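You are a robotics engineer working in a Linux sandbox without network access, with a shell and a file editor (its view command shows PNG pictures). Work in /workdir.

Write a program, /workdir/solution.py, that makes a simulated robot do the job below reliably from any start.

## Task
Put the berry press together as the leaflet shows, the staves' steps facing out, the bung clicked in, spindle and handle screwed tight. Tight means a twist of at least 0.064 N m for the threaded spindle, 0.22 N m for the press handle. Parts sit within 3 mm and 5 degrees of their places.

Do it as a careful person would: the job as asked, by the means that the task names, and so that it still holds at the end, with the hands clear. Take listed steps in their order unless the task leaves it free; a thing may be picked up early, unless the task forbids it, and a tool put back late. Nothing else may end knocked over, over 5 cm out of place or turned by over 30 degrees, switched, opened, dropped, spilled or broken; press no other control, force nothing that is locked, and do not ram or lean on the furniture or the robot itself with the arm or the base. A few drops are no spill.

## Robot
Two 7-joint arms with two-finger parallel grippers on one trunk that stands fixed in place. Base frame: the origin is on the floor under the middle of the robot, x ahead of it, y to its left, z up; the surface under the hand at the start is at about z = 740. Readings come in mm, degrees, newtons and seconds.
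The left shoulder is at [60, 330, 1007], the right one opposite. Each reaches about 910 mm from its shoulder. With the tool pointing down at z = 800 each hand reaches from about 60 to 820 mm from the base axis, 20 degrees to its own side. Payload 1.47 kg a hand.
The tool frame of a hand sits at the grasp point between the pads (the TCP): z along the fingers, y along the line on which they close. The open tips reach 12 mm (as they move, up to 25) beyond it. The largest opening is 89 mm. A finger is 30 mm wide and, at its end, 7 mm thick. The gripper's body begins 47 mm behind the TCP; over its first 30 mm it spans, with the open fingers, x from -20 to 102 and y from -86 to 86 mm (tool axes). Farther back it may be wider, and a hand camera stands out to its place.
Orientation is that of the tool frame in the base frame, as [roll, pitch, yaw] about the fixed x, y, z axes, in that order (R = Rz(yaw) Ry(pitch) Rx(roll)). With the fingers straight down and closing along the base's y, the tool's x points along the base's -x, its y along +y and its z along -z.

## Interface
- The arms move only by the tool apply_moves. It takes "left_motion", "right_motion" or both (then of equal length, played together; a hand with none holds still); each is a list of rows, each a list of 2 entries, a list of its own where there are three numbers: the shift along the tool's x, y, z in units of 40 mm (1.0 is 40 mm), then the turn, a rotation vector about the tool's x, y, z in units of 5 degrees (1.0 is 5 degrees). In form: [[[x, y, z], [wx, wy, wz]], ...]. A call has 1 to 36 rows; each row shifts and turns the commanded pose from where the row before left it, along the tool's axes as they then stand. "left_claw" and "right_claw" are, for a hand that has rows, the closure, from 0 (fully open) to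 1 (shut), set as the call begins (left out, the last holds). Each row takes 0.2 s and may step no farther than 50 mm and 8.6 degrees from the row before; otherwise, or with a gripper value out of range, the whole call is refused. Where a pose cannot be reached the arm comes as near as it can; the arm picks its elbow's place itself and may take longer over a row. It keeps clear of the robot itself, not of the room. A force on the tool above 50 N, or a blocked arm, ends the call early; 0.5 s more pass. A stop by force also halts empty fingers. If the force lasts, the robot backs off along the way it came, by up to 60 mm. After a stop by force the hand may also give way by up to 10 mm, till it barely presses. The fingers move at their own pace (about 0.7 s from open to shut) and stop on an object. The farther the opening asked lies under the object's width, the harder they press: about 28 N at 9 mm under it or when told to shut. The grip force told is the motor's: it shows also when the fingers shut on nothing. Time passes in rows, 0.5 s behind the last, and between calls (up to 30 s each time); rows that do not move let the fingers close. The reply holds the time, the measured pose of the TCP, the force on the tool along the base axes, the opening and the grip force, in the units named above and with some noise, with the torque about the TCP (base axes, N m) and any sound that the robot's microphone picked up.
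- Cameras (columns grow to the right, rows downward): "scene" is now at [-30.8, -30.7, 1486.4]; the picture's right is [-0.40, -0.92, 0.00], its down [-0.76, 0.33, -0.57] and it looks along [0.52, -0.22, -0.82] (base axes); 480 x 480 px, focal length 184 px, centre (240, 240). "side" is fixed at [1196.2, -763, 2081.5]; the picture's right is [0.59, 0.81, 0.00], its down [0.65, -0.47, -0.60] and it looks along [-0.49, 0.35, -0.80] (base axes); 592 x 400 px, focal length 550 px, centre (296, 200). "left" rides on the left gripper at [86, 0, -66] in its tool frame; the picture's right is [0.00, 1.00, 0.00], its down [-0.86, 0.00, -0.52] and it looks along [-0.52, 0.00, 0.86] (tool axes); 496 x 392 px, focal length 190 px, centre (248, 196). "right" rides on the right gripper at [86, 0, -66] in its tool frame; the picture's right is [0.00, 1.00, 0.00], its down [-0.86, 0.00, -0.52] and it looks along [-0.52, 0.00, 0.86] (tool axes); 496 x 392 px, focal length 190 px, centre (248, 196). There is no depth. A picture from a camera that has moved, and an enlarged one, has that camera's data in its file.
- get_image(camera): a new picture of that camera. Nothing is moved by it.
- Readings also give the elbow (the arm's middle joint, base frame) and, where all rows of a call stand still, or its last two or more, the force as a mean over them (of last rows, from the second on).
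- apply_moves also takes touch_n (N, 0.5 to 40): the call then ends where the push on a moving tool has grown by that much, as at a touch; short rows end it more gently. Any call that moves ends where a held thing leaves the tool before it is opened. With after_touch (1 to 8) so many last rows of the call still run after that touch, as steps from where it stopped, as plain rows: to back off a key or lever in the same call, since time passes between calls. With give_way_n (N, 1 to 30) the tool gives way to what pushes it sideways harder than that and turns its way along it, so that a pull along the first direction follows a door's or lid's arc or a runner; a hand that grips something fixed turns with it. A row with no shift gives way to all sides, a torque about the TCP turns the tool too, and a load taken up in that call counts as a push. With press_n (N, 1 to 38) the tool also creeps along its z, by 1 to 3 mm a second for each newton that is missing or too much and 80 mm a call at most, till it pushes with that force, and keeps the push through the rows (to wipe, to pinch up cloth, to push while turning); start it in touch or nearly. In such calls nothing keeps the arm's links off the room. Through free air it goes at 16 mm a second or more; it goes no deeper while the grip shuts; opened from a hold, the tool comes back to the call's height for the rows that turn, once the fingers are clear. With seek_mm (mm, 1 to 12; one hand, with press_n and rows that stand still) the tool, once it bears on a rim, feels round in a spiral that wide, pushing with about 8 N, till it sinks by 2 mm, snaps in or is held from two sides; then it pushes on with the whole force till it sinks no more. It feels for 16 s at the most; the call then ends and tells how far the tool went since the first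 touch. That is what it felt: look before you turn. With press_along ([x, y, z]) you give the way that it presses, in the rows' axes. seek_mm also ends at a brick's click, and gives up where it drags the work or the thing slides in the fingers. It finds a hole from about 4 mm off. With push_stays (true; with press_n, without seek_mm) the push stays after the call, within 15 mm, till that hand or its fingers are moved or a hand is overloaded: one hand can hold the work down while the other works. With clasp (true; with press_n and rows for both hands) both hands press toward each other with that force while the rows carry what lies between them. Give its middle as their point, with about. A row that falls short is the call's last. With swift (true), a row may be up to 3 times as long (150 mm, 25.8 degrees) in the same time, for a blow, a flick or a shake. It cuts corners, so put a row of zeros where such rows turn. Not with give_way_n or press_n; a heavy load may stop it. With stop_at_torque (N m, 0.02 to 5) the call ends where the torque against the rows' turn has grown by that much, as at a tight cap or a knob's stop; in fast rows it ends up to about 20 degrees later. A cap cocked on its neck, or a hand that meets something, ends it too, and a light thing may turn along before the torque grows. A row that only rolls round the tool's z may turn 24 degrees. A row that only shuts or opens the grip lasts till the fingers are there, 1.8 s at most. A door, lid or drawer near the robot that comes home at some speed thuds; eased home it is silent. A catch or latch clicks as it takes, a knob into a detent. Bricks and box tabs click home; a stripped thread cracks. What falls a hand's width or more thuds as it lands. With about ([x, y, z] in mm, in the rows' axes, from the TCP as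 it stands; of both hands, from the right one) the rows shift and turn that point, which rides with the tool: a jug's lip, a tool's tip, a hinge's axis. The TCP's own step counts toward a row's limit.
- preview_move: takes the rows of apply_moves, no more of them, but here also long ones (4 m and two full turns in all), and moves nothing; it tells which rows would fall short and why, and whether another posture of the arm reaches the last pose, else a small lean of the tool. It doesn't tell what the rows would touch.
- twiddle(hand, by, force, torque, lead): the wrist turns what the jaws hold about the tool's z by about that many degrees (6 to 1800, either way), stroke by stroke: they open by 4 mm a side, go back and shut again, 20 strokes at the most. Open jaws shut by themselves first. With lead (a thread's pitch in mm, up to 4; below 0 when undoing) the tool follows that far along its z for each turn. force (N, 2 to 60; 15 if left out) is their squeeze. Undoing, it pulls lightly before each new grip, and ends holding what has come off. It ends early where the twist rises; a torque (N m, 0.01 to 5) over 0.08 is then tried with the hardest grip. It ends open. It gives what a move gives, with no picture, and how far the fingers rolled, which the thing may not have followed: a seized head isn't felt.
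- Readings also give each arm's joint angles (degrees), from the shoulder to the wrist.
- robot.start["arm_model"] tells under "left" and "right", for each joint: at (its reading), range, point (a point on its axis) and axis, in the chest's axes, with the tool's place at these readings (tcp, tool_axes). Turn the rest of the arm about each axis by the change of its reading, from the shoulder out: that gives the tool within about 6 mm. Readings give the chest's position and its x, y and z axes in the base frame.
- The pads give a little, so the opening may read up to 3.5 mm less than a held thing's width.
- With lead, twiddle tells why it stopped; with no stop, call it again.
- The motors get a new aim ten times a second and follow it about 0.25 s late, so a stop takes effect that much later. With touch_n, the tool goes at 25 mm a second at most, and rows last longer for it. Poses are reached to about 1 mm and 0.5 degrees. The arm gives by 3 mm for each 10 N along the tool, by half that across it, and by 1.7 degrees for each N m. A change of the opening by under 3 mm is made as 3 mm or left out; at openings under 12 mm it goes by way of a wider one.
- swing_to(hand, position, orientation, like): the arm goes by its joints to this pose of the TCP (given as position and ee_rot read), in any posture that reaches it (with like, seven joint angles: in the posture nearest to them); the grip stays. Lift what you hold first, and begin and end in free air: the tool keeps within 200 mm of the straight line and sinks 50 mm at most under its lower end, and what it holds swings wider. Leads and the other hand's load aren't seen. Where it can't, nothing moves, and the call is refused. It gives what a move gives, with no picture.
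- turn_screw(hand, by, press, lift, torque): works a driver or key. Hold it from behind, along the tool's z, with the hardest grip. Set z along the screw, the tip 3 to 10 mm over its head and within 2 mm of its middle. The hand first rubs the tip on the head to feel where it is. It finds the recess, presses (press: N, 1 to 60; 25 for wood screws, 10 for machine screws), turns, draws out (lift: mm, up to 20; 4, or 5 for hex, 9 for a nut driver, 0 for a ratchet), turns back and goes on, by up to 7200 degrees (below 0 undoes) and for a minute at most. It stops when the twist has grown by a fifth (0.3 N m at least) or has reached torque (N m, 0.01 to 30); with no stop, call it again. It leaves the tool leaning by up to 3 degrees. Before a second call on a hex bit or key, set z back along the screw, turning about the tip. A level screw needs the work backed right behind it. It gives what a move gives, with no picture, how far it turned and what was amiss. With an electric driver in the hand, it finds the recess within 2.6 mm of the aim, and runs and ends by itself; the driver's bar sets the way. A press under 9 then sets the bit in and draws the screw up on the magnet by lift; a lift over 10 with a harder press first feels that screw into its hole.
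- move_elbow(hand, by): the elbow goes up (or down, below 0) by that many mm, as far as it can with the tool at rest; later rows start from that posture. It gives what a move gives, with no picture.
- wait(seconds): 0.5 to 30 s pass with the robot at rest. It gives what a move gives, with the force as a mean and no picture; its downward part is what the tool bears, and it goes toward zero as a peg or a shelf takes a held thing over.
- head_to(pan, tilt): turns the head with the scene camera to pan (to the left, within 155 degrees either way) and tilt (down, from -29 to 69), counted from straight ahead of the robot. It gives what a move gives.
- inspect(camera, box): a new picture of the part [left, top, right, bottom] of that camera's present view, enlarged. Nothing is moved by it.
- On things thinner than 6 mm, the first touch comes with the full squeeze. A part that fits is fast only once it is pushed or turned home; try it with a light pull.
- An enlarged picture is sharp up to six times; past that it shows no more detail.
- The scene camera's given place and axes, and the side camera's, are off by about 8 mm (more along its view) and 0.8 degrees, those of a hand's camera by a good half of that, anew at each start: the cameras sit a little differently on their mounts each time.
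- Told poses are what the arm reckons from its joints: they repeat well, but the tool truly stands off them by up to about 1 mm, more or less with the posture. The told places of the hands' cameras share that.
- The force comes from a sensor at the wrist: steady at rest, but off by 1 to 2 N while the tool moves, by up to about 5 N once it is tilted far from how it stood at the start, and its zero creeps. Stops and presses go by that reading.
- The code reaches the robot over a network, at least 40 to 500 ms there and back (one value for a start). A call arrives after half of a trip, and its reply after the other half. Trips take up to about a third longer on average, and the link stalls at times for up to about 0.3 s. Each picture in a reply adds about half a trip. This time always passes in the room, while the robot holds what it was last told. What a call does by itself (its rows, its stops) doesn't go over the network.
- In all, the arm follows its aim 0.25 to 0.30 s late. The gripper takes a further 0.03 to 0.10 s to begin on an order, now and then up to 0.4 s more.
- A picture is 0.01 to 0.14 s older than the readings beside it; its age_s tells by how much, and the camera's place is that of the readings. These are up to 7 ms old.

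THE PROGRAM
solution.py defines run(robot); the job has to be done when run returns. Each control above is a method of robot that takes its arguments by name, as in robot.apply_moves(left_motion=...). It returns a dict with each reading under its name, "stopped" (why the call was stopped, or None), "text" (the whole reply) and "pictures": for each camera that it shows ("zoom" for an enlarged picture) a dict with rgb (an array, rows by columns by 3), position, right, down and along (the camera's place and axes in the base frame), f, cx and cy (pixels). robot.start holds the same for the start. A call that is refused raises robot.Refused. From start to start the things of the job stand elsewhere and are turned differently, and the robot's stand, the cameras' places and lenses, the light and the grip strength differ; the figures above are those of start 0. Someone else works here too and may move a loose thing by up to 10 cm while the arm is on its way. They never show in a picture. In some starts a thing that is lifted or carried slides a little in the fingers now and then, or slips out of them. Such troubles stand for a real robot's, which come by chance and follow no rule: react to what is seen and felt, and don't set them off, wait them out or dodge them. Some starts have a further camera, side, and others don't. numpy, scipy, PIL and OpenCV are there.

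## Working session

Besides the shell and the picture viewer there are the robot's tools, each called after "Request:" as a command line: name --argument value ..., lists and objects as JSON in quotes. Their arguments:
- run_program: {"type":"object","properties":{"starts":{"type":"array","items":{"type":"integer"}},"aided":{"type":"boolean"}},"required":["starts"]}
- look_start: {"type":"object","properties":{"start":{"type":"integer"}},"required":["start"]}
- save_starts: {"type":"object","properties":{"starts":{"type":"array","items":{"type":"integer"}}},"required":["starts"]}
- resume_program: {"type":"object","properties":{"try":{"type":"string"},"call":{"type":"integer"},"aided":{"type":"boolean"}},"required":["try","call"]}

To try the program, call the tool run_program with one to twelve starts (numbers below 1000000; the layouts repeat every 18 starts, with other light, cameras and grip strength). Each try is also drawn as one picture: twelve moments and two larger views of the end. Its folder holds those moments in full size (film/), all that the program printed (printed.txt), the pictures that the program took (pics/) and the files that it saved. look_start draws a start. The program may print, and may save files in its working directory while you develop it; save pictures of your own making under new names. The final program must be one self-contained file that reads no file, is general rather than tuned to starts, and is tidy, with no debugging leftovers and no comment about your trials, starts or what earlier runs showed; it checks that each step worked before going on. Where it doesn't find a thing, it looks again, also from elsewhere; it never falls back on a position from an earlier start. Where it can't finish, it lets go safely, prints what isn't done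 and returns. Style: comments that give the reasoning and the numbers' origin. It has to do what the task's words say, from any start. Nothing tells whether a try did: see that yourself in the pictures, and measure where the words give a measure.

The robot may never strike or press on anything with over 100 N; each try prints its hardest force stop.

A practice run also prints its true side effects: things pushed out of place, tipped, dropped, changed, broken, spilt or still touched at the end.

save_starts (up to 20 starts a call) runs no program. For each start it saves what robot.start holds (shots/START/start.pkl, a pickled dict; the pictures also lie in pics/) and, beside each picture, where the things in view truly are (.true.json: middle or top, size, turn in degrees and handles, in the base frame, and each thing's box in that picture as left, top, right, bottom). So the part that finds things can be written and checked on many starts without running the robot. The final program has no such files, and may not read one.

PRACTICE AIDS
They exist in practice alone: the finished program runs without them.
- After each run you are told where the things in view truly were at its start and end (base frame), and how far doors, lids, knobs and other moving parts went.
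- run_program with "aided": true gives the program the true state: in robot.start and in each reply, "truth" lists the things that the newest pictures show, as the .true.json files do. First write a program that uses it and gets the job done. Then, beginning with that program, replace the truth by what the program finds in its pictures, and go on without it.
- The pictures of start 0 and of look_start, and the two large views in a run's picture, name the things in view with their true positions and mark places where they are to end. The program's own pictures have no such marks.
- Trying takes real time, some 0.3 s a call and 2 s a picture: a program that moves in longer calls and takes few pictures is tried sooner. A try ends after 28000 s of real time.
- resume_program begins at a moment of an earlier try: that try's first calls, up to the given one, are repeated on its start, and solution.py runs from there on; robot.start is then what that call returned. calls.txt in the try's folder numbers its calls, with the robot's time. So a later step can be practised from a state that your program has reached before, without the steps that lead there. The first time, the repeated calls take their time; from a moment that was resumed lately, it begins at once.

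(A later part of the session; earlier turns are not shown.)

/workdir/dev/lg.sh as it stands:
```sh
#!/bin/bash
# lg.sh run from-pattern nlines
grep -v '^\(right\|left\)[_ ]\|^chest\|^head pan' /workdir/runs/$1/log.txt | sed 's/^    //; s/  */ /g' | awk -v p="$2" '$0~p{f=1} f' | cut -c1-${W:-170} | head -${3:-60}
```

Request:
run_program --starts '[216,217,218,219,220,221,222,223,224,225,226,227]' --aided true

```text
start 216: the program ran to its end; ended at 1755 s after 958 calls; force stops 0; side effects: none; picture: runs/026_start216/film.png
truly, at the start (base frame, mm): oak stave middle [495.0, 138.0, 798.0], turned 180.0 degrees; oak stave middle [495.0, 84.0, 798.0], turned 180.0 degrees; oak stave middle [495.0, 30.0, 798.0], turned 180.0 degrees; oak stave middle [495.0, -24.0, 798.0], turned 180.0 degrees; oak stave middle [495.0, -78.0, 798.0], turned 180.0 degrees; oak stave middle [545.0, 138.0, 798.0], turned 180.0 degrees; oak stave middle [545.0, 84.0, 798.0], turned 180.0 degrees; oak stave middle [545.0, 30.0, 798.0], turned 180.0 degrees; oak stave middle [545.0, -24.0, 798.0], turned 180.0 degrees; oak stave middle [545.0, -78.0, 798.0], turned 180.0 degrees; steel hoop middle [601.0, -513.0, 748.0], turned 4.0 degrees; pressing plate middle [309.0, -425.0, 757.0], turned -85.0 degrees; spacer block middle [388.0, -16.0, 757.0], turned -5.0 degrees; spacer block middle [669.0, 149.0, 757.0], turned 147.0 degrees; iron pressure washer middle [401.0, -401.0, 745.0], turned 76.0 degrees; threaded spindle middle [385.0, -549.0, 801.0], turned -76.0 degrees
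truly, at the end (base frame, mm): oak stave middle [423.0, -207.0, 812.0], turned 126.0 degrees; oak stave middle [506.0, -233.0, 812.0], turned 18.0 degrees; oak stave middle [487.0, -293.0, 812.0], turned -54.0 degrees; oak stave middle [423.0, -293.0, 812.0], turned -126.0 degrees; oak stave middle [404.0, -267.0, 812.0], turned -162.0 degrees; oak stave middle [404.0, -233.0, 812.0], turned 162.0 degrees; oak stave middle [455.0, -197.0, 813.0], turned 90.0 degrees; oak stave middle [486.0, -206.0, 812.0], turned 54.0 degrees; oak stave middle [506.0, -266.0, 812.0], turned -18.0 degrees; oak stave middle [455.0, -303.0, 812.0], turned -90.0 degrees; steel hoop middle [455.0, -250.0, 849.0], turned 90.0 degrees; pressing plate middle [455.0, -250.0, 777.0], turned 90.0 degrees; spacer block middle [456.0, -251.0, 811.0], turned 1.0 degrees; spacer block middle [456.0, -251.0, 845.0], turned 90.0 degrees; iron pressure washer middle [455.0, -249.0, 867.0], turned 150.0 degrees; threaded spindle middle [455.0, -250.0, 838.0], turned 25.0 degrees
The press is together.
cpu 107.450769172

start 217: the program ran to its end; ended at 1440 s after 837 calls; force stops 0; side effects: none; picture: runs/026_start217/film.png
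truly, at the start (base frame, mm): oak stave middle [391.0, 158.0, 798.0], turned 174.0 degrees; oak stave middle [384.0, 104.0, 798.0], turned 174.0 degrees; oak stave middle [378.0, 51.0, 798.0], turned 174.0 degrees; oak stave middle [372.0, -3.0, 798.0], turned 174.0 degrees; oak stave middle [366.0, -57.0, 798.0], turned 174.0 degrees; oak stave middle [440.0, 152.0, 798.0], turned 174.0 degrees; oak stave middle [434.0, 99.0, 798.0], turned 174.0 degrees; oak stave middle [428.0, 45.0, 798.0], turned 174.0 degrees; oak stave middle [422.0, -9.0, 798.0], turned 174.0 degrees; oak stave middle [416.0, -62.0, 798.0], turned 174.0 degrees; steel hoop middle [467.0, -511.0, 748.0], turned 6.0 degrees; pressing plate middle [293.0, -537.0, 757.0], turned 146.0 degrees; spacer block middle [633.0, 118.0, 757.0], turned 19.0 degrees; spacer block middle [268.0, 7.0, 757.0], turned -117.0 degrees; iron pressure washer middle [467.0, -638.0, 745.0], turned 105.0 degrees; threaded spindle middle [379.0, -649.0, 801.0], turned -87.0 degrees
truly, at the end (base frame, mm): oak stave middle [424.0, -207.0, 812.0], turned 125.0 degrees; oak stave middle [486.0, -207.0, 812.0], turned 54.0 degrees; oak stave middle [506.0, -267.0, 812.0], turned -17.0 degrees; oak stave middle [455.0, -303.0, 812.0], turned -90.0 degrees; oak stave middle [404.0, -266.0, 812.0], turned -162.0 degrees; oak stave middle [404.0, -233.0, 812.0], turned 162.0 degrees; oak stave middle [455.0, -197.0, 812.0], turned 90.0 degrees; oak stave middle [505.0, -233.0, 812.0], turned 18.0 degrees; oak stave middle [487.0, -293.0, 812.0], turned -54.0 degrees; oak stave middle [423.0, -293.0, 812.0], turned -127.0 degrees; steel hoop middle [455.0, -251.0, 848.0], turned 90.0 degrees; pressing plate middle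 [455.0, -250.0, 777.0], turned -90.0 degrees; spacer block middle [454.0, -250.0, 845.0], turned 90.0 degrees; spacer block middle [455.0, -251.0, 811.0], turned -179.0 degrees; iron pressure washer middle [455.0, -249.0, 867.0], turned -134.0 degrees; threaded spindle middle [455.0, -250.0, 838.0], turned 31.0 degrees
The press is together.
cpu 105.635366917

start 218: the program ran to its end; ended at 1987 s after 946 calls; force stops 0; side effects: none; picture: runs/026_start218/film.png
truly, at the start (base frame, mm): oak stave middle [556.0, 119.0, 798.0], turned -165.0 degrees; oak stave middle [569.0, 67.0, 798.0], turned -165.0 degrees; oak stave middle [583.0, 14.0, 798.0], turned -165.0 degrees; oak stave middle [597.0, -38.0, 798.0], turned -165.0 degrees; oak stave middle [610.0, -90.0, 798.0], turned -165.0 degrees; oak stave middle [604.0, 132.0, 798.0], turned -165.0 degrees; oak stave middle [618.0, 79.0, 798.0], turned -165.0 degrees; oak stave middle [631.0, 27.0, 798.0], turned -165.0 degrees; oak stave middle [645.0, -25.0, 798.0], turned -165.0 degrees; oak stave middle [659.0, -77.0, 798.0], turned -165.0 degrees; steel hoop middle [629.0, -480.0, 748.0], turned -87.0 degrees; pressing plate middle [455.0, -448.0, 757.0], turned 157.0 degrees; spacer block middle [456.0, -28.0, 757.0], turned 29.0 degrees; spacer block middle [616.0, 260.0, 757.0], turned 154.0 degrees; iron pressure washer middle [400.0, -567.0, 745.0], turned -132.0 degrees; threaded spindle middle [547.0, -679.0, 801.0], turned -55.0 degrees
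truly, at the end (base frame, mm): oak stave middle [586.0, -207.0, 812.0], turned 54.0 degrees; oak stave middle [586.0, -293.0, 812.0], turned -54.0 degrees; oak stave middle [555.0, -303.0, 812.0], turned -90.0 degrees; oak stave middle [524.0, -294.0, 812.0], turned -127.0 degrees; oak stave middle [504.0, -267.0, 812.0], turned -163.0 degrees; oak stave middle [504.0, -234.0, 812.0], turned 162.0 degrees; oak stave middle [524.0, -207.0, 812.0], turned 126.0 degrees; oak stave middle [555.0, -196.0, 812.0], turned 90.0 degrees; oak stave middle [606.0, -234.0, 812.0], turned 17.0 degrees; oak stave middle [606.0, -267.0, 812.0], turned -18.0 degrees; steel hoop middle [556.0, -251.0, 848.0], turned 90.0 degrees; pressing plate middle [555.0, -250.0, 777.0], turned -90.0 degrees; spacer block middle [556.0, -250.0, 811.0], turned -1.0 degrees; spacer block middle [555.0, -251.0, 845.0], turned -90.0 degrees; iron pressure washer middle [555.0, -250.0, 867.0], turned -8.0 degrees; threaded spindle middle [555.0, -250.0, 838.0], turned 58.0 degrees
Setback in fitting the washer: the fingers did not get the washer.
right joints allow a turn about the tool's z of: [190.0, -200.0]
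chest position: [0.1, -0.1, 1007.0]
chest axes: [[1.0, -0.0001, 0.0], [0.0001, 1.0, -0.0001], [0.0, 0.0001, 1.0]]
heard: thud
stopped in row 6 (right hand): the held thing left the tool; the commanded pose is now the measured one
Setback in fitting the washer: the washer has slipped out of the fingers.
The press is together.
cpu 91.09642323

start 219: the program ran to its end; ended at 1745 s after 930 calls; force stops 0; side effects: none; picture: runs/026_start219/film.png
truly, at the start (base frame, mm): oak stave middle [544.0, 147.0, 798.0], turned 175.0 degrees; oak stave middle [540.0, 93.0, 798.0], turned 175.0 degrees; oak stave middle [535.0, 39.0, 798.0], turned 175.0 degrees; oak stave middle [531.0, -15.0, 798.0], turned 175.0 degrees; oak stave middle [526.0, -69.0, 798.0], turned 175.0 degrees; oak stave middle [594.0, 143.0, 798.0], turned 175.0 degrees; oak stave middle [590.0, 89.0, 798.0], turned 175.0 degrees; oak stave middle [585.0, 35.0, 798.0], turned 175.0 degrees; oak stave middle [581.0, -19.0, 798.0], turned 175.0 degrees; oak stave middle [576.0, -73.0, 798.0], turned 175.0 degrees; steel hoop middle [561.0, -489.0, 748.0], turned 19.0 degrees; pressing plate middle [324.0, -375.0, 757.0], turned -23.0 degrees; spacer block middle [316.0, 1.0, 757.0], turned 70.0 degrees; spacer block middle [453.0, 82.0, 757.0], turned 124.0 degrees; iron pressure washer middle [331.0, -526.0, 745.0], turned 168.0 degrees; threaded spindle middle [477.0, -685.0, 801.0], turned -108.0 degrees
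truly, at the end (base frame, mm): oak stave middle [474.0, -207.0, 813.0], turned 125.0 degrees; oak stave middle [536.0, -207.0, 813.0], turned 55.0 degrees; oak stave middle [536.0, -293.0, 812.0], turned -53.0 degrees; oak stave middle [473.0, -294.0, 812.0], turned -126.0 degrees; oak stave middle [454.0, -267.0, 812.0], turned -162.0 degrees; oak stave middle [454.0, -234.0, 812.0], turned 162.0 degrees; oak stave middle [505.0, -199.0, 813.0], turned 90.0 degrees; oak stave middle [556.0, -234.0, 812.0], turned 18.0 degrees; oak stave middle [556.0, -267.0, 812.0], turned -20.0 degrees; oak stave middle [505.0, -303.0, 812.0], turned -90.0 degrees; steel hoop middle [505.0, -252.0, 849.0], turned 90.0 degrees; pressing plate middle [505.0, -249.0, 777.0], turned 90.0 degrees; spacer block middle [506.0, -250.0, 811.0], turned 1.0 degrees; spacer block middle [505.0, -251.0, 845.0], turned 90.0 degrees; iron pressure washer middle [504.0, -251.0, 867.0], turned -69.0 degrees; threaded spindle middle [505.0, -250.0, 838.0], turned 1.0 degrees
The press is together.
cpu 94.759540074

start 220: the program ran to its end; ended at 1923 s after 1022 calls; force stops 0; side effects: none; picture: runs/026_start220/film.png
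truly, at the start (base frame, mm): oak stave middle [544.0, 269.0, 798.0], turned -166.0 degrees; oak stave middle [558.0, 217.0, 798.0], turned -166.0 degrees; oak stave middle [571.0, 164.0, 798.0], turned -166.0 degrees; oak stave middle [585.0, 112.0, 798.0], turned -166.0 degrees; oak stave middle [598.0, 60.0, 798.0], turned -166.0 degrees; oak stave middle [592.0, 281.0, 798.0], turned -166.0 degrees; oak stave middle [606.0, 229.0, 798.0], turned -166.0 degrees; oak stave middle [619.0, 177.0, 798.0], turned -166.0 degrees; oak stave middle [633.0, 125.0, 798.0], turned -166.0 degrees; oak stave middle [646.0, 72.0, 798.0], turned -166.0 degrees; steel hoop middle [560.0, -394.0, 748.0], turned -93.0 degrees; pressing plate middle [413.0, -328.0, 757.0], turned 118.0 degrees; spacer block middle [367.0, 59.0, 757.0], turned -175.0 degrees; spacer block middle [647.0, -110.0, 757.0], turned -76.0 degrees; iron pressure washer middle [338.0, -471.0, 745.0], turned -5.0 degrees; threaded spindle middle [430.0, -530.0, 801.0], turned -92.0 degrees
truly, at the end (base frame, mm): oak stave middle [505.0, -96.0, 812.0], turned 90.0 degrees; oak stave middle [556.0, -134.0, 812.0], turned 18.0 degrees; oak stave middle [505.0, -204.0, 812.0], turned -90.0 degrees; oak stave middle [473.0, -193.0, 812.0], turned -127.0 degrees; oak stave middle [454.0, -167.0, 812.0], turned -162.0 degrees; oak stave middle [454.0, -133.0, 812.0], turned 162.0 degrees; oak stave middle [473.0, -107.0, 812.0], turned 126.0 degrees; oak stave middle [536.0, -107.0, 812.0], turned 53.0 degrees; oak stave middle [556.0, -167.0, 812.0], turned -18.0 degrees; oak stave middle [536.0, -194.0, 812.0], turned -54.0 degrees; steel hoop middle [505.0, -150.0, 848.0], turned 90.0 degrees; pressing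 plate middle [506.0, -150.0, 777.0], turned -90.0 degrees; spacer block middle [506.0, -149.0, 811.0], turned 179.0 degrees; spacer block middle [506.0, -149.0, 845.0], turned -90.0 degrees; iron pressure washer middle [505.0, -149.0, 867.0], turned 113.0 degrees; threaded spindle middle [505.0, -150.0, 838.0], turned 30.0 degrees
The press is together.
cpu 90.143370353

start 221: the program ran to its end; ended at 1419 s after 792 calls; force stops 0; side effects: none; picture: runs/026_start221/film.png
truly, at the start (base frame, mm): oak stave middle [545.0, 120.0, 798.0], turned 179.0 degrees; oak stave middle [543.0, 66.0, 798.0], turned 179.0 degrees; oak stave middle [542.0, 12.0, 798.0], turned 179.0 degrees; oak stave middle [541.0, -42.0, 798.0], turned 179.0 degrees; oak stave middle [539.0, -96.0, 798.0], turned 179.0 degrees; oak stave middle [595.0, 119.0, 798.0], turned 179.0 degrees; oak stave middle [593.0, 65.0, 798.0], turned 179.0 degrees; oak stave middle [592.0, 11.0, 798.0], turned 179.0 degrees; oak stave middle [591.0, -43.0, 798.0], turned 179.0 degrees; oak stave middle [589.0, -97.0, 798.0], turned 179.0 degrees; steel hoop middle [564.0, -525.0, 748.0], turned -89.0 degrees; pressing plate middle [402.0, -513.0, 757.0], turned 8.0 degrees; spacer block middle [709.0, 49.0, 757.0], turned -152.0 degrees; spacer block middle [460.0, -86.0, 757.0], turned 116.0 degrees; iron pressure washer middle [310.0, -525.0, 745.0], turned -44.0 degrees; threaded spindle middle [488.0, -712.0, 801.0], turned -59.0 degrees
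truly, at the end (base frame, mm): oak stave middle [505.0, -247.0, 812.0], turned 91.0 degrees; oak stave middle [556.0, -284.0, 812.0], turned 18.0 degrees; oak stave middle [536.0, -343.0, 812.0], turned -54.0 degrees; oak stave middle [473.0, -343.0, 812.0], turned -126.0 degrees; oak stave middle [454.0, -317.0, 812.0], turned -162.0 degrees; oak stave middle [454.0, -284.0, 812.0], turned 162.0 degrees; oak stave middle [474.0, -256.0, 812.0], turned 126.0 degrees; oak stave middle [536.0, -257.0, 812.0], turned 54.0 degrees; oak stave middle [555.0, -317.0, 812.0], turned -18.0 degrees; oak stave middle [505.0, -354.0, 812.0], turned -90.0 degrees; steel hoop middle [506.0, -301.0, 848.0], turned 90.0 degrees; pressing plate middle [505.0, -301.0, 777.0], turned 90.0 degrees; spacer block middle [505.0, -300.0, 845.0], turned -90.0 degrees; spacer block middle [504.0, -299.0, 811.0], turned 0.0 degrees; iron pressure washer middle [505.0, -301.0, 867.0], turned 84.0 degrees; threaded spindle middle [505.0, -300.0, 838.0], turned 60.0 degrees
The press is together.
cpu 85.661604331

start 222: the program ran to its end; ended at 2329 s after 1174 calls; force stops 0; side effects: none; picture: runs/026_start222/film.png
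truly, at the start (base frame, mm): oak stave middle [597.0, 285.0, 798.0], turned -170.0 degrees; oak stave middle [607.0, 232.0, 798.0], turned -170.0 degrees; oak stave middle [616.0, 179.0, 798.0], turned -170.0 degrees; oak stave middle [625.0, 126.0, 798.0], turned -170.0 degrees; oak stave middle [634.0, 72.0, 798.0], turned -170.0 degrees; oak stave middle [647.0, 294.0, 798.0], turned -170.0 degrees; oak stave middle [656.0, 241.0, 798.0], turned -170.0 degrees; oak stave middle [665.0, 187.0, 798.0], turned -170.0 degrees; oak stave middle [674.0, 134.0, 798.0], turned -170.0 degrees; oak stave middle [683.0, 81.0, 798.0], turned -170.0 degrees; steel hoop middle [722.0, -418.0, 748.0], turned 98.0 degrees; pressing plate middle [519.0, -337.0, 757.0], turned -169.0 degrees; spacer block middle [440.0, -250.0, 757.0], turned -176.0 degrees; spacer block middle [489.0, 224.0, 757.0], turned -19.0 degrees; iron pressure washer middle [430.0, -460.0, 745.0], turned -164.0 degrees; threaded spindle middle [650.0, -573.0, 801.0], turned -79.0 degrees
truly, at the end (base frame, mm): oak stave middle [605.0, -97.0, 812.0], turned 90.0 degrees; oak stave middle [656.0, -133.0, 812.0], turned 18.0 degrees; oak stave middle [635.0, -193.0, 813.0], turned -54.0 degrees; oak stave middle [574.0, -193.0, 813.0], turned -125.0 degrees; oak stave middle [554.0, -167.0, 812.0], turned -162.0 degrees; oak stave middle [554.0, -133.0, 812.0], turned 162.0 degrees; oak stave middle [573.0, -107.0, 812.0], turned 126.0 degrees; oak stave middle [636.0, -107.0, 812.0], turned 54.0 degrees; oak stave middle [656.0, -166.0, 813.0], turned -19.0 degrees; oak stave middle [605.0, -203.0, 813.0], turned -90.0 degrees; steel hoop middle [604.0, -147.0, 850.0], turned -90.0 degrees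; pressing plate middle [605.0, -150.0, 777.0], turned -90.0 degrees; spacer block middle [606.0, -151.0, 811.0], turned 180.0 degrees; spacer block middle [605.0, -151.0, 845.0], turned 90.0 degrees; iron pressure washer middle [605.0, -149.0, 867.0], turned -58.0 degrees; threaded spindle middle [605.0, -150.0, 838.0], turned 26.0 degrees
Setback in fitting the plate: the fingers did not get the plate.
The press is together.
cpu 109.000099174

start 223: the program ran to its end; ended at 257 s after 170 calls; force stops 0; side effects: none; picture: runs/026_start223/film.png
truly, at the start (base frame, mm): oak stave middle [596.0, 221.0, 798.0], turned -179.0 degrees; oak stave middle [597.0, 167.0, 798.0], turned -179.0 degrees; oak stave middle [597.0, 113.0, 798.0], turned -179.0 degrees; oak stave middle [598.0, 59.0, 798.0], turned -179.0 degrees; oak stave middle [599.0, 5.0, 798.0], turned -179.0 degrees; oak stave middle [646.0, 222.0, 798.0], turned -179.0 degrees; oak stave middle [647.0, 168.0, 798.0], turned -179.0 degrees; oak stave middle [647.0, 114.0, 798.0], turned -179.0 degrees; oak stave middle [648.0, 60.0, 798.0], turned -179.0 degrees; oak stave middle [649.0, 6.0, 798.0], turned -179.0 degrees; steel hoop middle [541.0, -346.0, 748.0], turned 1.0 degrees; pressing plate middle [389.0, -315.0, 757.0], turned -174.0 degrees; spacer block middle [362.0, 160.0, 757.0], turned -73.0 degrees; spacer block middle [371.0, 44.0, 757.0], turned 148.0 degrees; iron pressure washer middle [357.0, -536.0, 745.0], turned -2.0 degrees; threaded spindle middle [492.0, -466.0, 801.0], turned -65.0 degrees
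truly, at the end (base frame, mm): oak stave middle [596.0, 221.0, 798.0], turned -179.0 degrees; oak stave middle [597.0, 167.0, 798.0], turned -179.0 degrees; oak stave middle [597.0, 113.0, 798.0], turned -179.0 degrees; oak stave middle [598.0, 59.0, 798.0], turned -179.0 degrees; oak stave middle [599.0, 5.0, 798.0], turned -179.0 degrees; oak stave middle [646.0, 222.0, 798.0], turned -179.0 degrees; oak stave middle [647.0, 168.0, 798.0], turned -179.0 degrees; oak stave middle [647.0, 114.0, 798.0], turned -179.0 degrees; oak stave middle [648.0, 60.0, 798.0], turned -179.0 degrees; oak stave middle [649.0, 6.0, 798.0], turned -179.0 degrees; steel hoop middle [541.0, -346.0, 748.0], turned 1.0 degrees; pressing plate middle [389.0, -315.0, 757.0], turned -174.0 degrees; spacer block middle [362.0, 160.0, 757.0], turned -73.0 degrees; spacer block middle [371.0, 44.0, 757.0], turned 148.0 degrees; iron pressure washer middle [357.0, -536.0, 745.0], turned -2.0 degrees; threaded spindle middle [492.0, -466.0, 801.0], turned -65.0 degrees
 the fingers.
Setback in fitting the bung: there is no way to get the bung to its seat.
Setback in fitting the bung: there is no way to get the bung to its seat.
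Setback in fitting the bung: there is no way to get the bung to its seat.
Setback in fitting the bung: there is no way to get the bung to its seat.
Setback in fitting the bung: there is no way to get the bung to its seat.
Setback in fitting the bung: there is no way to get the bung to its seat.
Setback in fitting the bung: there is no way to get the bung to its seat.
Giving up: fitting the bung did not succeed. Not done: the bung, the plate, the spindle, stave 1, stave 2, stave 3, stave 4, stave 5, stave 6, stave 7cpu 156.610238374

start 224: the program ran to its end; ended at 1893 s after 1037 calls; force stops 0; side effects: none; picture: runs/026_start224/film.png
truly, at the start (base frame, mm): oak stave middle [498.0, 204.0, 798.0], turned -165.0 degrees; oak stave middle [512.0, 152.0, 798.0], turned -165.0 degrees; oak stave middle [525.0, 100.0, 798.0], turned -165.0 degrees; oak stave middle [539.0, 47.0, 798.0], turned -165.0 degrees; oak stave middle [553.0, -5.0, 798.0], turned -165.0 degrees; oak stave middle [547.0, 217.0, 798.0], turned -165.0 degrees; oak stave middle [560.0, 165.0, 798.0], turned -165.0 degrees; oak stave middle [574.0, 112.0, 798.0], turned -165.0 degrees; oak stave middle [587.0, 60.0, 798.0], turned -165.0 degrees; oak stave middle [601.0, 8.0, 798.0], turned -165.0 degrees; steel hoop middle [652.0, -446.0, 748.0], turned -22.0 degrees; pressing plate middle [321.0, -495.0, 757.0], turned 104.0 degrees; spacer block middle [333.0, -4.0, 757.0], turned -158.0 degrees; spacer block middle [662.0, 110.0, 757.0], turned -88.0 degrees; iron pressure washer middle [656.0, -246.0, 745.0], turned 172.0 degrees; threaded spindle middle [453.0, -561.0, 801.0], turned -110.0 degrees
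truly, at the end (base frame, mm): oak stave middle [505.0, -147.0, 812.0], turned 90.0 degrees; oak stave middle [556.0, -184.0, 812.0], turned 19.0 degrees; oak stave middle [505.0, -254.0, 812.0], turned -90.0 degrees; oak stave middle [473.0, -243.0, 812.0], turned -126.0 degrees; oak stave middle [454.0, -216.0, 812.0], turned -162.0 degrees; oak stave middle [454.0, -183.0, 812.0], turned 162.0 degrees; oak stave middle [474.0, -157.0, 812.0], turned 126.0 degrees; oak stave middle [536.0, -157.0, 812.0], turned 54.0 degrees; oak stave middle [556.0, -217.0, 812.0], turned -18.0 degrees; oak stave middle [536.0, -243.0, 812.0], turned -54.0 degrees; steel hoop middle [506.0, -201.0, 848.0], turned 90.0 degrees; pressing plate middle [505.0, -200.0, 777.0], turned -90.0 degrees; spacer block middle [505.0, -199.0, 811.0], turned 179.0 degrees; spacer block middle [506.0, -201.0, 845.0], turned 90.0 degrees; iron pressure washer middle [505.0, -200.0, 867.0], turned -30.0 degrees; threaded spindle middle [505.0, -200.0, 838.0], turned 15.0 degrees
The press is together.
cpu 107.831558333

start 225: the program ran to its end; ended at 2565 s after 1404 calls; force stops 0; side effects: none; picture: runs/026_start225/film.png
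truly, at the start (base frame, mm): oak stave middle [594.0, 253.0, 798.0], turned -170.0 degrees; oak stave middle [603.0, 200.0, 798.0], turned -170.0 degrees; oak stave middle [612.0, 147.0, 798.0], turned -170.0 degrees; oak stave middle [621.0, 93.0, 798.0], turned -170.0 degrees; oak stave middle [631.0, 40.0, 798.0], turned -170.0 degrees; oak stave middle [643.0, 261.0, 798.0], turned -170.0 degrees; oak stave middle [652.0, 208.0, 798.0], turned -170.0 degrees; oak stave middle [661.0, 155.0, 798.0], turned -170.0 degrees; oak stave middle [671.0, 102.0, 798.0], turned -170.0 degrees; oak stave middle [680.0, 49.0, 798.0], turned -170.0 degrees; steel hoop middle [643.0, -350.0, 748.0], turned -10.0 degrees; pressing plate middle [654.0, -533.0, 757.0], turned 95.0 degrees; spacer block middle [513.0, 262.0, 757.0], turned -71.0 degrees; spacer block middle [512.0, 80.0, 757.0], turned -54.0 degrees; iron pressure washer middle [426.0, -529.0, 745.0], turned 129.0 degrees; threaded spindle middle [534.0, -497.0, 801.0], turned -114.0 degrees
truly, at the end (base frame, mm): oak stave middle [606.0, -134.0, 812.0], turned 18.0 degrees; oak stave middle [587.0, -193.0, 812.0], turned -53.0 degrees; oak stave middle [524.0, -194.0, 812.0], turned -125.0 degrees; oak stave middle [504.0, -167.0, 812.0], turned -161.0 degrees; oak stave middle [309.0, 102.0, 798.0], turned 152.0 degrees; oak stave middle [555.0, -96.0, 812.0], turned 90.0 degrees; oak stave middle [586.0, -107.0, 812.0], turned 54.0 degrees; oak stave middle [606.0, -167.0, 812.0], turned -18.0 degrees; oak stave middle [555.0, -203.0, 812.0], turned -90.0 degrees; oak stave middle [523.0, -107.0, 812.0], turned 127.0 degrees; steel hoop middle [643.0, -350.0, 748.0], turned -10.0 degrees; pressing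 plate middle [555.0, -151.0, 777.0], turned -90.0 degrees; spacer block middle [513.0, 262.0, 757.0], turned -71.0 degrees; spacer block middle [512.0, 80.0, 757.0], turned -54.0 degrees; iron pressure washer middle [426.0, -529.0, 745.0], turned 129.0 degrees; threaded spindle middle [555.0, -150.0, 838.0], turned -4.0 degrees
ve lies otherwise than it seemed.
Setback in fitting stave 9: the left hand met something on its way down.
Setback in fitting stave 10: no loose stave is in sight.
Setback in fitting stave 10: the stave is not where it was.
Setback in fitting stave 10: the stave is not where it was.
Setback in fitting stave 10: there is no way to get the stave to its seat.
Setback in fitting stave 10: no loose stave is in sight.
Setback in fitting stave 10: no loose stave is in sight.
Setback in fitting stave 10: there is no way to get the stave to its seat.
Giving up: fitting stave 10 did not succeed. Not done: stave 10, the hoop, the lower block, the upper block, the washer, the handle.
cpu 1032.132565053

start 226: the program ran to its end; ended at 2032 s after 1015 calls; force stops 0; side effects: none; picture: runs/026_start226/film.png
truly, at the start (base frame, mm): oak stave middle [499.0, 87.0, 798.0], turned -170.0 degrees; oak stave middle [508.0, 34.0, 798.0], turned -170.0 degrees; oak stave middle [518.0, -19.0, 798.0], turned -170.0 degrees; oak stave middle [528.0, -72.0, 798.0], turned -170.0 degrees; oak stave middle [538.0, -125.0, 798.0], turned -170.0 degrees; oak stave middle [548.0, 96.0, 798.0], turned -170.0 degrees; oak stave middle [558.0, 43.0, 798.0], turned -170.0 degrees; oak stave middle [567.0, -10.0, 798.0], turned -170.0 degrees; oak stave middle [577.0, -63.0, 798.0], turned -170.0 degrees; oak stave middle [587.0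, -116.0, 798.0], turned -170.0 degrees; steel hoop middle [522.0, -540.0, 748.0], turned -90.0 degrees; pressing plate middle [344.0, -553.0, 757.0], turned 157.0 degrees; spacer block middle [283.0, -49.0, 757.0], turned 23.0 degrees; spacer block middle [422.0, -30.0, 757.0], turned 108.0 degrees; iron pressure washer middle [617.0, -692.0, 745.0], turned -78.0 degrees; threaded spindle middle [351.0, -717.0, 801.0], turned -104.0 degrees
truly, at the end (base frame, mm): oak stave middle [486.0, -257.0, 812.0], turned 54.0 degrees; oak stave middle [506.0, -316.0, 812.0], turned -18.0 degrees; oak stave middle [455.0, -354.0, 812.0], turned -90.0 degrees; oak stave middle [424.0, -343.0, 812.0], turned -126.0 degrees; oak stave middle [404.0, -317.0, 812.0], turned -162.0 degrees; oak stave middle [424.0, -257.0, 812.0], turned 126.0 degrees; oak stave middle [455.0, -247.0, 812.0], turned 90.0 degrees; oak stave middle [506.0, -284.0, 812.0], turned 18.0 degrees; oak stave middle [663.0, -227.0, 785.0], turned -1.0 degrees; oak stave middle [486.0, -343.0, 812.0], turned -54.0 degrees; steel hoop middle [522.0, -540.0, 748.0], turned -90.0 degrees; pressing plate middle [456.0, -299.0, 777.0], turned -107.0 degrees; spacer block middle [283.0, -49.0, 757.0], turned 23.0 degrees; spacer block middle [422.0, -30.0, 757.0], turned 108.0 degrees; iron pressure washer middle [617.0, -692.0, 745.0], turned -78.0 degrees; threaded spindle middle [455.0, -300.0, 838.0], turned -27.0 degrees
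 the stave to its seat.
Setback in fitting stave 10: there is no way to get the stave to its seat.
Setback in fitting stave 10: there is no way to get the stave to its seat.
Setback in fitting stave 10: there is no way to get the stave to its seat.
Setback in fitting stave 10: there is no way to get the stave to its seat.
Setback in fitting stave 10: there is no way to get the stave to its seat.
Setback in fitting stave 10: there is no way to get the stave to its seat.
Setback in fitting stave 10: there is no way to get the stave to its seat.
Giving up: fitting stave 10 did not succeed. Not done: stave 10, the hoop, the lower block, the upper block, the washer, the handle.
cpu 969.705860824

start 227: the program ran to its end; ended at 1642 s after 1015 calls; force stops 0; side effects: none; picture: runs/026_start227/film.png
truly, at the start (base frame, mm): oak stave middle [513.0, 198.0, 798.0], turned 169.0 degrees; oak stave middle [503.0, 145.0, 798.0], turned 169.0 degrees; oak stave middle [492.0, 92.0, 798.0], turned 169.0 degrees; oak stave middle [482.0, 39.0, 798.0], turned 169.0 degrees; oak stave middle [471.0, -14.0, 798.0], turned 169.0 degrees; oak stave middle [562.0, 188.0, 798.0], turned 169.0 degrees; oak stave middle [552.0, 135.0, 798.0], turned 169.0 degrees; oak stave middle [541.0, 82.0, 798.0], turned 169.0 degrees; oak stave middle [531.0, 29.0, 798.0], turned 169.0 degrees; oak stave middle [521.0, -24.0, 798.0], turned 169.0 degrees; steel hoop middle [542.0, -548.0, 748.0], turned 94.0 degrees; pressing plate middle [377.0, -391.0, 757.0], turned -83.0 degrees; spacer block middle [321.0, 72.0, 757.0], turned 71.0 degrees; spacer block middle [493.0, 288.0, 757.0], turned 115.0 degrees; iron pressure washer middle [279.0, -382.0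, 745.0], turned -40.0 degrees; threaded spindle middle [329.0, -555.0, 801.0], turned -90.0 degrees
truly, at the end (base frame, mm): oak stave middle [424.0, -157.0, 812.0], turned 126.0 degrees; oak stave middle [486.0, -157.0, 812.0], turned 54.0 degrees; oak stave middle [506.0, -217.0, 812.0], turned -18.0 degrees; oak stave middle [455.0, -252.0, 813.0], turned -90.0 degrees; oak stave middle [404.0, -217.0, 812.0], turned -161.0 degrees; oak stave middle [404.0, -184.0, 812.0], turned 162.0 degrees; oak stave middle [455.0, -147.0, 812.0], turned 90.0 degrees; oak stave middle [506.0, -184.0, 812.0], turned 18.0 degrees; oak stave middle [486.0, -243.0, 813.0], turned -55.0 degrees; oak stave middle [424.0, -243.0, 813.0], turned -126.0 degrees; steel hoop middle [455.0, -197.0, 849.0], turned -90.0 degrees; pressing plate middle [455.0, -201.0, 777.0], turned 90.0 degrees; spacer block middle [456.0, -199.0, 811.0], turned -1.0 degrees; spacer block middle [455.0, -200.0, 845.0], turned 86.0 degrees; iron pressure washer middle [455.0, -201.0, 867.0], turned 45.0 degrees; threaded spindle middle [455.0, -200.0, 838.0], turned 42.0 degrees
Setback in fitting the bung: the bung lies otherwise than it seemed.
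The press is together.
cpu 108.854947342
```

```bash
cd /workdir; W=200 dev/lg.sh 026_start223 "===== the bung" 45; echo; for n in 216 217 218 219 220 221 222 224 227; do echo "== $n"; W=160 dev/lg.sh 026_start$n "===== the hoop" 400 | awk '/===== the lower/{exit} {print}' | grep -v "pick\|sight\|deliver\|gripped\|press" | cut -c1-110 | head -24; done | head -120
```

```text
[17] ===== the bung 50.2
[17] pick bung [ 324.42 -153.4 748.55] right grip 6 cost 2.34 23.29 [ 306. -142. 766.82] yaw [-0. -0. -0.] 247.94
[18] sight 0.72 [-0.4 1.28 0. ] 1.34
[18] lookalike bung [0.73, 0.57]
[18] gripped 16.0 [0.1 0.2 0. ] [0.41 0.21]
[19] taken 0.66 [-0.53 -0.69 0.01] [ 0.06 3.26 -0.06]
[19] deliver [ 306.96 -143.33 766.77] 23.29 [1.58 2.86 0. ] 112.85
[20] held 0.6 [ 0.02 -0.11 -1.51] [-1.16 0.33 0.17] [0.6, 0.29, 0.27, 0.56, 0.56]
Setback in fitting the bung: the bung has shifted in the fingers.
Setback in fitting the bung: there is no way to get the bung to its seat.
Setback in fitting the bung: there is no way to get the bung to its seat.
Setback in fitting the bung: there is no way to get the bung to its seat.
Setback in fitting the bung: there is no way to get the bung to its seat.
Setback in fitting the bung: there is no way to get the bung to its seat.
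Setback in fitting the bung: there is no way to get the bung to its seat.
Setback in fitting the bung: there is no way to get the bung to its seat.
Giving up: fitting the bung did not succeed. Not done: the bung, the plate, the spindle, stave 1, stave 2, stave 3, stave 4, stave 5, stave 6, stave 7, stave 8, stave 9, stave 10, the hoop, the lower 
cpu 156.610238374

== 216
[109] ===== the hoop 1243.8
[111] taken 0.84 [ 0.8 0.18 -0. ] [ 0.23 -0.36 -0.61]
[112] held 0.79 [ 0. 0.51 -0.96] [ 0.46 -0.7 0.17] [0.79, 0.79, 0.38, 0.76, 0.49]
[113] insert [0. 0.] 21.76 [-0.4 0.2 -2.3] [0.84 0.44]
[113] pushed 0.76 [-0.2 -1.3 3.2]
[114] seated hoop 0.81 3.03 0.42 [-0.2 0.06 -0.6 ]
[114] lug [ 455.2 -170.5 871.5] [0.9 0.6 3.2]
[114] lug [ 454.8 -171.1 870.2] [ 0. -0.3 3.3]
[114] lug [ 454.7 -170.4 869.2] [1.6 0.2 3.5]
[114] lug [ 455.3 -170.8 867.5] [ 0.3 -0.1 4.9]
[114] lug [ 454.8 -171.2 865.6] [ 0.5 -0.2 5.6]
[114] lug [ 455.2 -170.8 864.2] [ 0. -0.8 5.7]
[114] lug [ 455.1 -170.7 864.1] [ 0.2 -1.4 9.3]
[114] lug [ 455.3 -170.4 864.1] [-0.8 -1.2 11.1]
[115] seated hoop 0.73 0.97 2.39 [-0.69 0.4 0.49]
== 217
[100] ===== the hoop 955.1
[102] taken 0.84 [-0.88 0.63 0. ] [-0.29 0.97 -0.56]
[103] held 0.83 [ 0. -0.84 0.99] [0.82 0.8 0.3 ] [0.83, 0.81, 0.41, 0.76, 0.52]
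[104] insert [0. 0.] 19.51 [-0.6 -0.5 -2. ] [ 0.22 -0.67]
[104] pushed 1.71 [ 0.5 -3.6 2.8]
[105] seated hoop 0.84 0.52 2.33 [ 0.26 -0.34 0.05]
[105] lug [ 454. -171.2 872.2] [ 0.5 -1.3 2.9]
[105] lug [ 454.6 -171.2 871.8] [-0.2 -0.7 6.1]
[105] lug [ 454.7 -171.2 871.7] [-0.6 -0.9 7.8]
[105] lug [ 454.3 -170.7 871.6] [ 1.1 -0.2 10.4]
[106] seated hoop 0.73 1.53 3.17 [0.54 0.51 0.13]
[107] seated hoop 0.83 0.26 1.61 [ 0.73 -0.43 -0.04]
== 218
[112] ===== the hoop 1342.8
[114] taken 0.89 [ 1.05 -0.97 0. ] [0. 0.56 0.81]
[115] held 0.79 [0.11 0.77 0.2 ] [0.63 0.31 0.79] [0.79, 0.79, 0.36, 0.75, 0.48]
[116] insert [0. 0.] 20.68 [ 0. 0.2 -1.8] [-0.13 0.11]
[116] pushed 0.58 [ 0.9 -1. 2. ]
[117] seated hoop 0.82 0.5 0.86 [-0.25 0.17 0.67]
[117] lug [ 556.4 -171.5 870.9] [-1. 0.2 2.8]
[117] lug [ 556.1 -171.5 870.4] [-0.6 0.2 4.8]
[117] lug [ 555.9 -171.6 870.5] [-0.9 -0.3 7.3]
[117] lug [ 556. -171.3 870.3] [-2.5 -0.9 11.5]
[118] seated hoop 0.76 1.47 2.88 [-0.11 0.45 -0.12]
== 219
[115] ===== the hoop 1292.6
[117] taken 0.85 [ 1.1 0.35 -0. ] [ 0.13 -0.72 -0.39]
[118] held 0.82 [-0. -0.03 -0.26] [-0.01 -0.2 -0.04] [0.82, 0.82, 0.31, 0.77, 0.53]
[119] insert [0. 0.] 19.76 [ 0.9 0.1 -1. ] [-0.34 -0.43]
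[119] pushed 3.16 [1.3 0.5 5.2]
[120] seated hoop 0.86 2.79 2.36 [-0.51 1.43 -0.8 ]
[120] lug [ 506.1 -171.2 871.1] [0.5 0.8 4.4]
[120] lug [ 505.5 -171.8 870.2] [0.7 1.2 5.8]
[120] lug [ 504.9 -172.1 869.3] [0.1 0.4 6.7]
[120] lug [ 505.3 -171.8 867.1] [ 0.1 -0.1 7.6]
[120] lug [ 505.4 -171.9 865.6] [0.4 0.4 7.4]
[120] lug [ 505.5 -171.3 864. ] [1.5 0.1 7.4]
[120] lug [ 505.1 -171.6 862.9] [1.1 0.4 8.2]
[120] lug [ 505.5 -171.6 862.8] [-0.4 0.6 12.1]
[121] seated hoop 0.76 0.77 4.07 [-0.18 0.53 -0.42]
[122] seated hoop 0.86 -0.91 3.49 [ 1.05 0.22 -0.42]
[123] seated hoop 0.84 -0.93 2.85 [ 0.55 -0.39 -0.46]
== 220
[130] ===== the hoop 1438.2
[132] taken 0.89 [-0.06 -0.89 -0. ] [-0.53 0.53 0.88]
[133] held 0.84 [ 0.08 0.52 -0.75] [ 0.76 -0.54 -0.78] [0.83, 0.84, 0.38, 0.8, 0.57]
[134] insert [0. 0.] 21.34 [ 0.2 0.3 -1.8] [ 0.16 -0.73]
[134] pushed 0.94 [ 0.9 -2. 3.4]
[135] seated hoop 0.85 0.69 0.63 [0.85 0.02 0.06]
[135] lug [504.3 -70.9 871.4] [ 0.1 -1. 3.3]
[135] lug [505.2 -70.6 871.7] [ 0.3 -0.6 5.3]
[135] lug [505.1 -70.6 871.6] [0.7 0.3 8.2]
[135] lug [505.1 -70.6 871.5] [ 1.2 0.1 11.2]
[136] seated hoop 0.73 1.38 2.02 [-0.98 0.66 0.19]
== 221
[106] ===== the hoop 964.4
[108] taken 0.91 [ 1.26 -0.41 0. ] [0.45 0.04 0.82]
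[109] held 0.85 [-0. 0.78 -0.5 ] [-0.89 -0.12 -0.42] [0.85, 0.83, 0.35, 0.77, 0.52]
[110] insert [0. 0.] 21.27 [ 0.6 -0.2 -1.5] [-0.32 0.63]
[110] pushed 0.87 [ 1.2 -1.1 2. ]
[111] seated hoop 0.84 0.59 1.29 [-0.2 0.35 0.64]
[111] lug [ 505.5 -222. 871.1] [-1.5 -1.3 2.6]
[111] lug [ 505.6 -221.6 871. ] [-2. -1.3 6.4]
[111] lug [ 506.1 -221. 871. ] [-3.9 -1.3 10.3]
[111] lug [ 506.8 -221.1 870.7] [-2.2 0.2 10.4]
[111] lug [ 506.8 -221.1 870.6] [-1.8 0. 13.1]
[112] seated hoop 0.75 1.64 2.93 [ 0.84 0.48 -0.21]
== 222
[149] ===== the hoop 1779.7
[151] taken 0.9 [ 1.01 0.36 -0. ] [-0.38 -0.49 -0.34]
[152] held 0.84 [ 0.07 0.57 -1.37] [ 0.67 -0.73 -0.75] [0.82, 0.84, 0.34, 0.79, 0.6]
[153] insert [0. 0.] 20.87 [-0.8 -0.1 -1.8] [ 0.43 -0.81]
[153] pushed 2.97 [-1. 1. 4.6]
[154] seated hoop 0.84 2.08 3.66 [-0.14 0.35 -1.41]
[154] lug [604.3 -71.8 871.4] [-1.2 -0.3 2.5]
[154] lug [603.8 -71.7 871.2] [-0.3 -0.5 3.9]
[154] lug [604.2 -71.4 870.9] [-1.2 -0.4 6.7]
[154] lug [604.1 -71.4 870.9] [-0.8 -0.5 9.1]
[154] lug [604.2 -71.1 870.6] [-0.5 0.3 10.5]
[154] lug [604.3 -71. 870.5] [-0.9 -0.1 13.6]
[155] seated hoop 0.76 2.15 0.8 [ 0.22 -0.69 0.02]
== 224
[118] ===== the hoop 1355.4
[120] taken 0.82 [ 0.26 -0.16 -0. ] [-0.67 0.31 -0.94]
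[121] held 0.79 [0.1 0.15 0.84] [-0.61 0.47 0.68] [0.78, 0.79, 0.35, 0.75, 0.5]
[122] insert [0. 0.] 19.95 [-1. 0.8 -1.6] [-0.05 -0.37]
[122] pushed 1.15 [-1.7 -1.6 3.6]
[123] seated hoop 0.82 0.79 1.53 [0.45 0.6 1.02]
[123] lug [ 505.8 -120.1 870.8] [-2.3 1.1 2.8]
[123] lug [ 505.8 -120.1 870.4] [-2.6 1.3 4.3]
[123] lug [ 506.1 -120.1 870. ] [-2.1 1.9 6.2]
[123] lug [ 506.4 -120.2 869.9] [-2.6 2.5 9.2]
[123] lug [ 506.4 -120.1 869.9] [-2. 1.9 11.8]
[124] seated hoop 0.75 0.6 3.21 [-0.19 0.41 -0.13]
[125] seated hoop 0.84 -0.19 2.12 [-0.22 -0.36 -0.28]
== 227
[116] ===== the hoop 1188.5
[118] taken 0.91 [-0.43 -0.6 -0. ] [-0.4 -0.11 -0.01]
[119] held 0.87 [-0.04 -0.01 -2.67] [ 0.5 -2.16 0.14] [0.86, 0.87, 0.33, 0.81, 0.54]
[120] insert [0. 0.] 20.57 [ 0. -0.3 -1.4] [-0.1 -0.03]
[120] pushed 2.77 [-1.9 1.4 7.5]
[121] seated hoop 0.85 1.37 3.6 [ 0.68 0.28 -0.07]
[121] lug [ 454. -122.4 870.6] [0.4 0.1 2.1]
```

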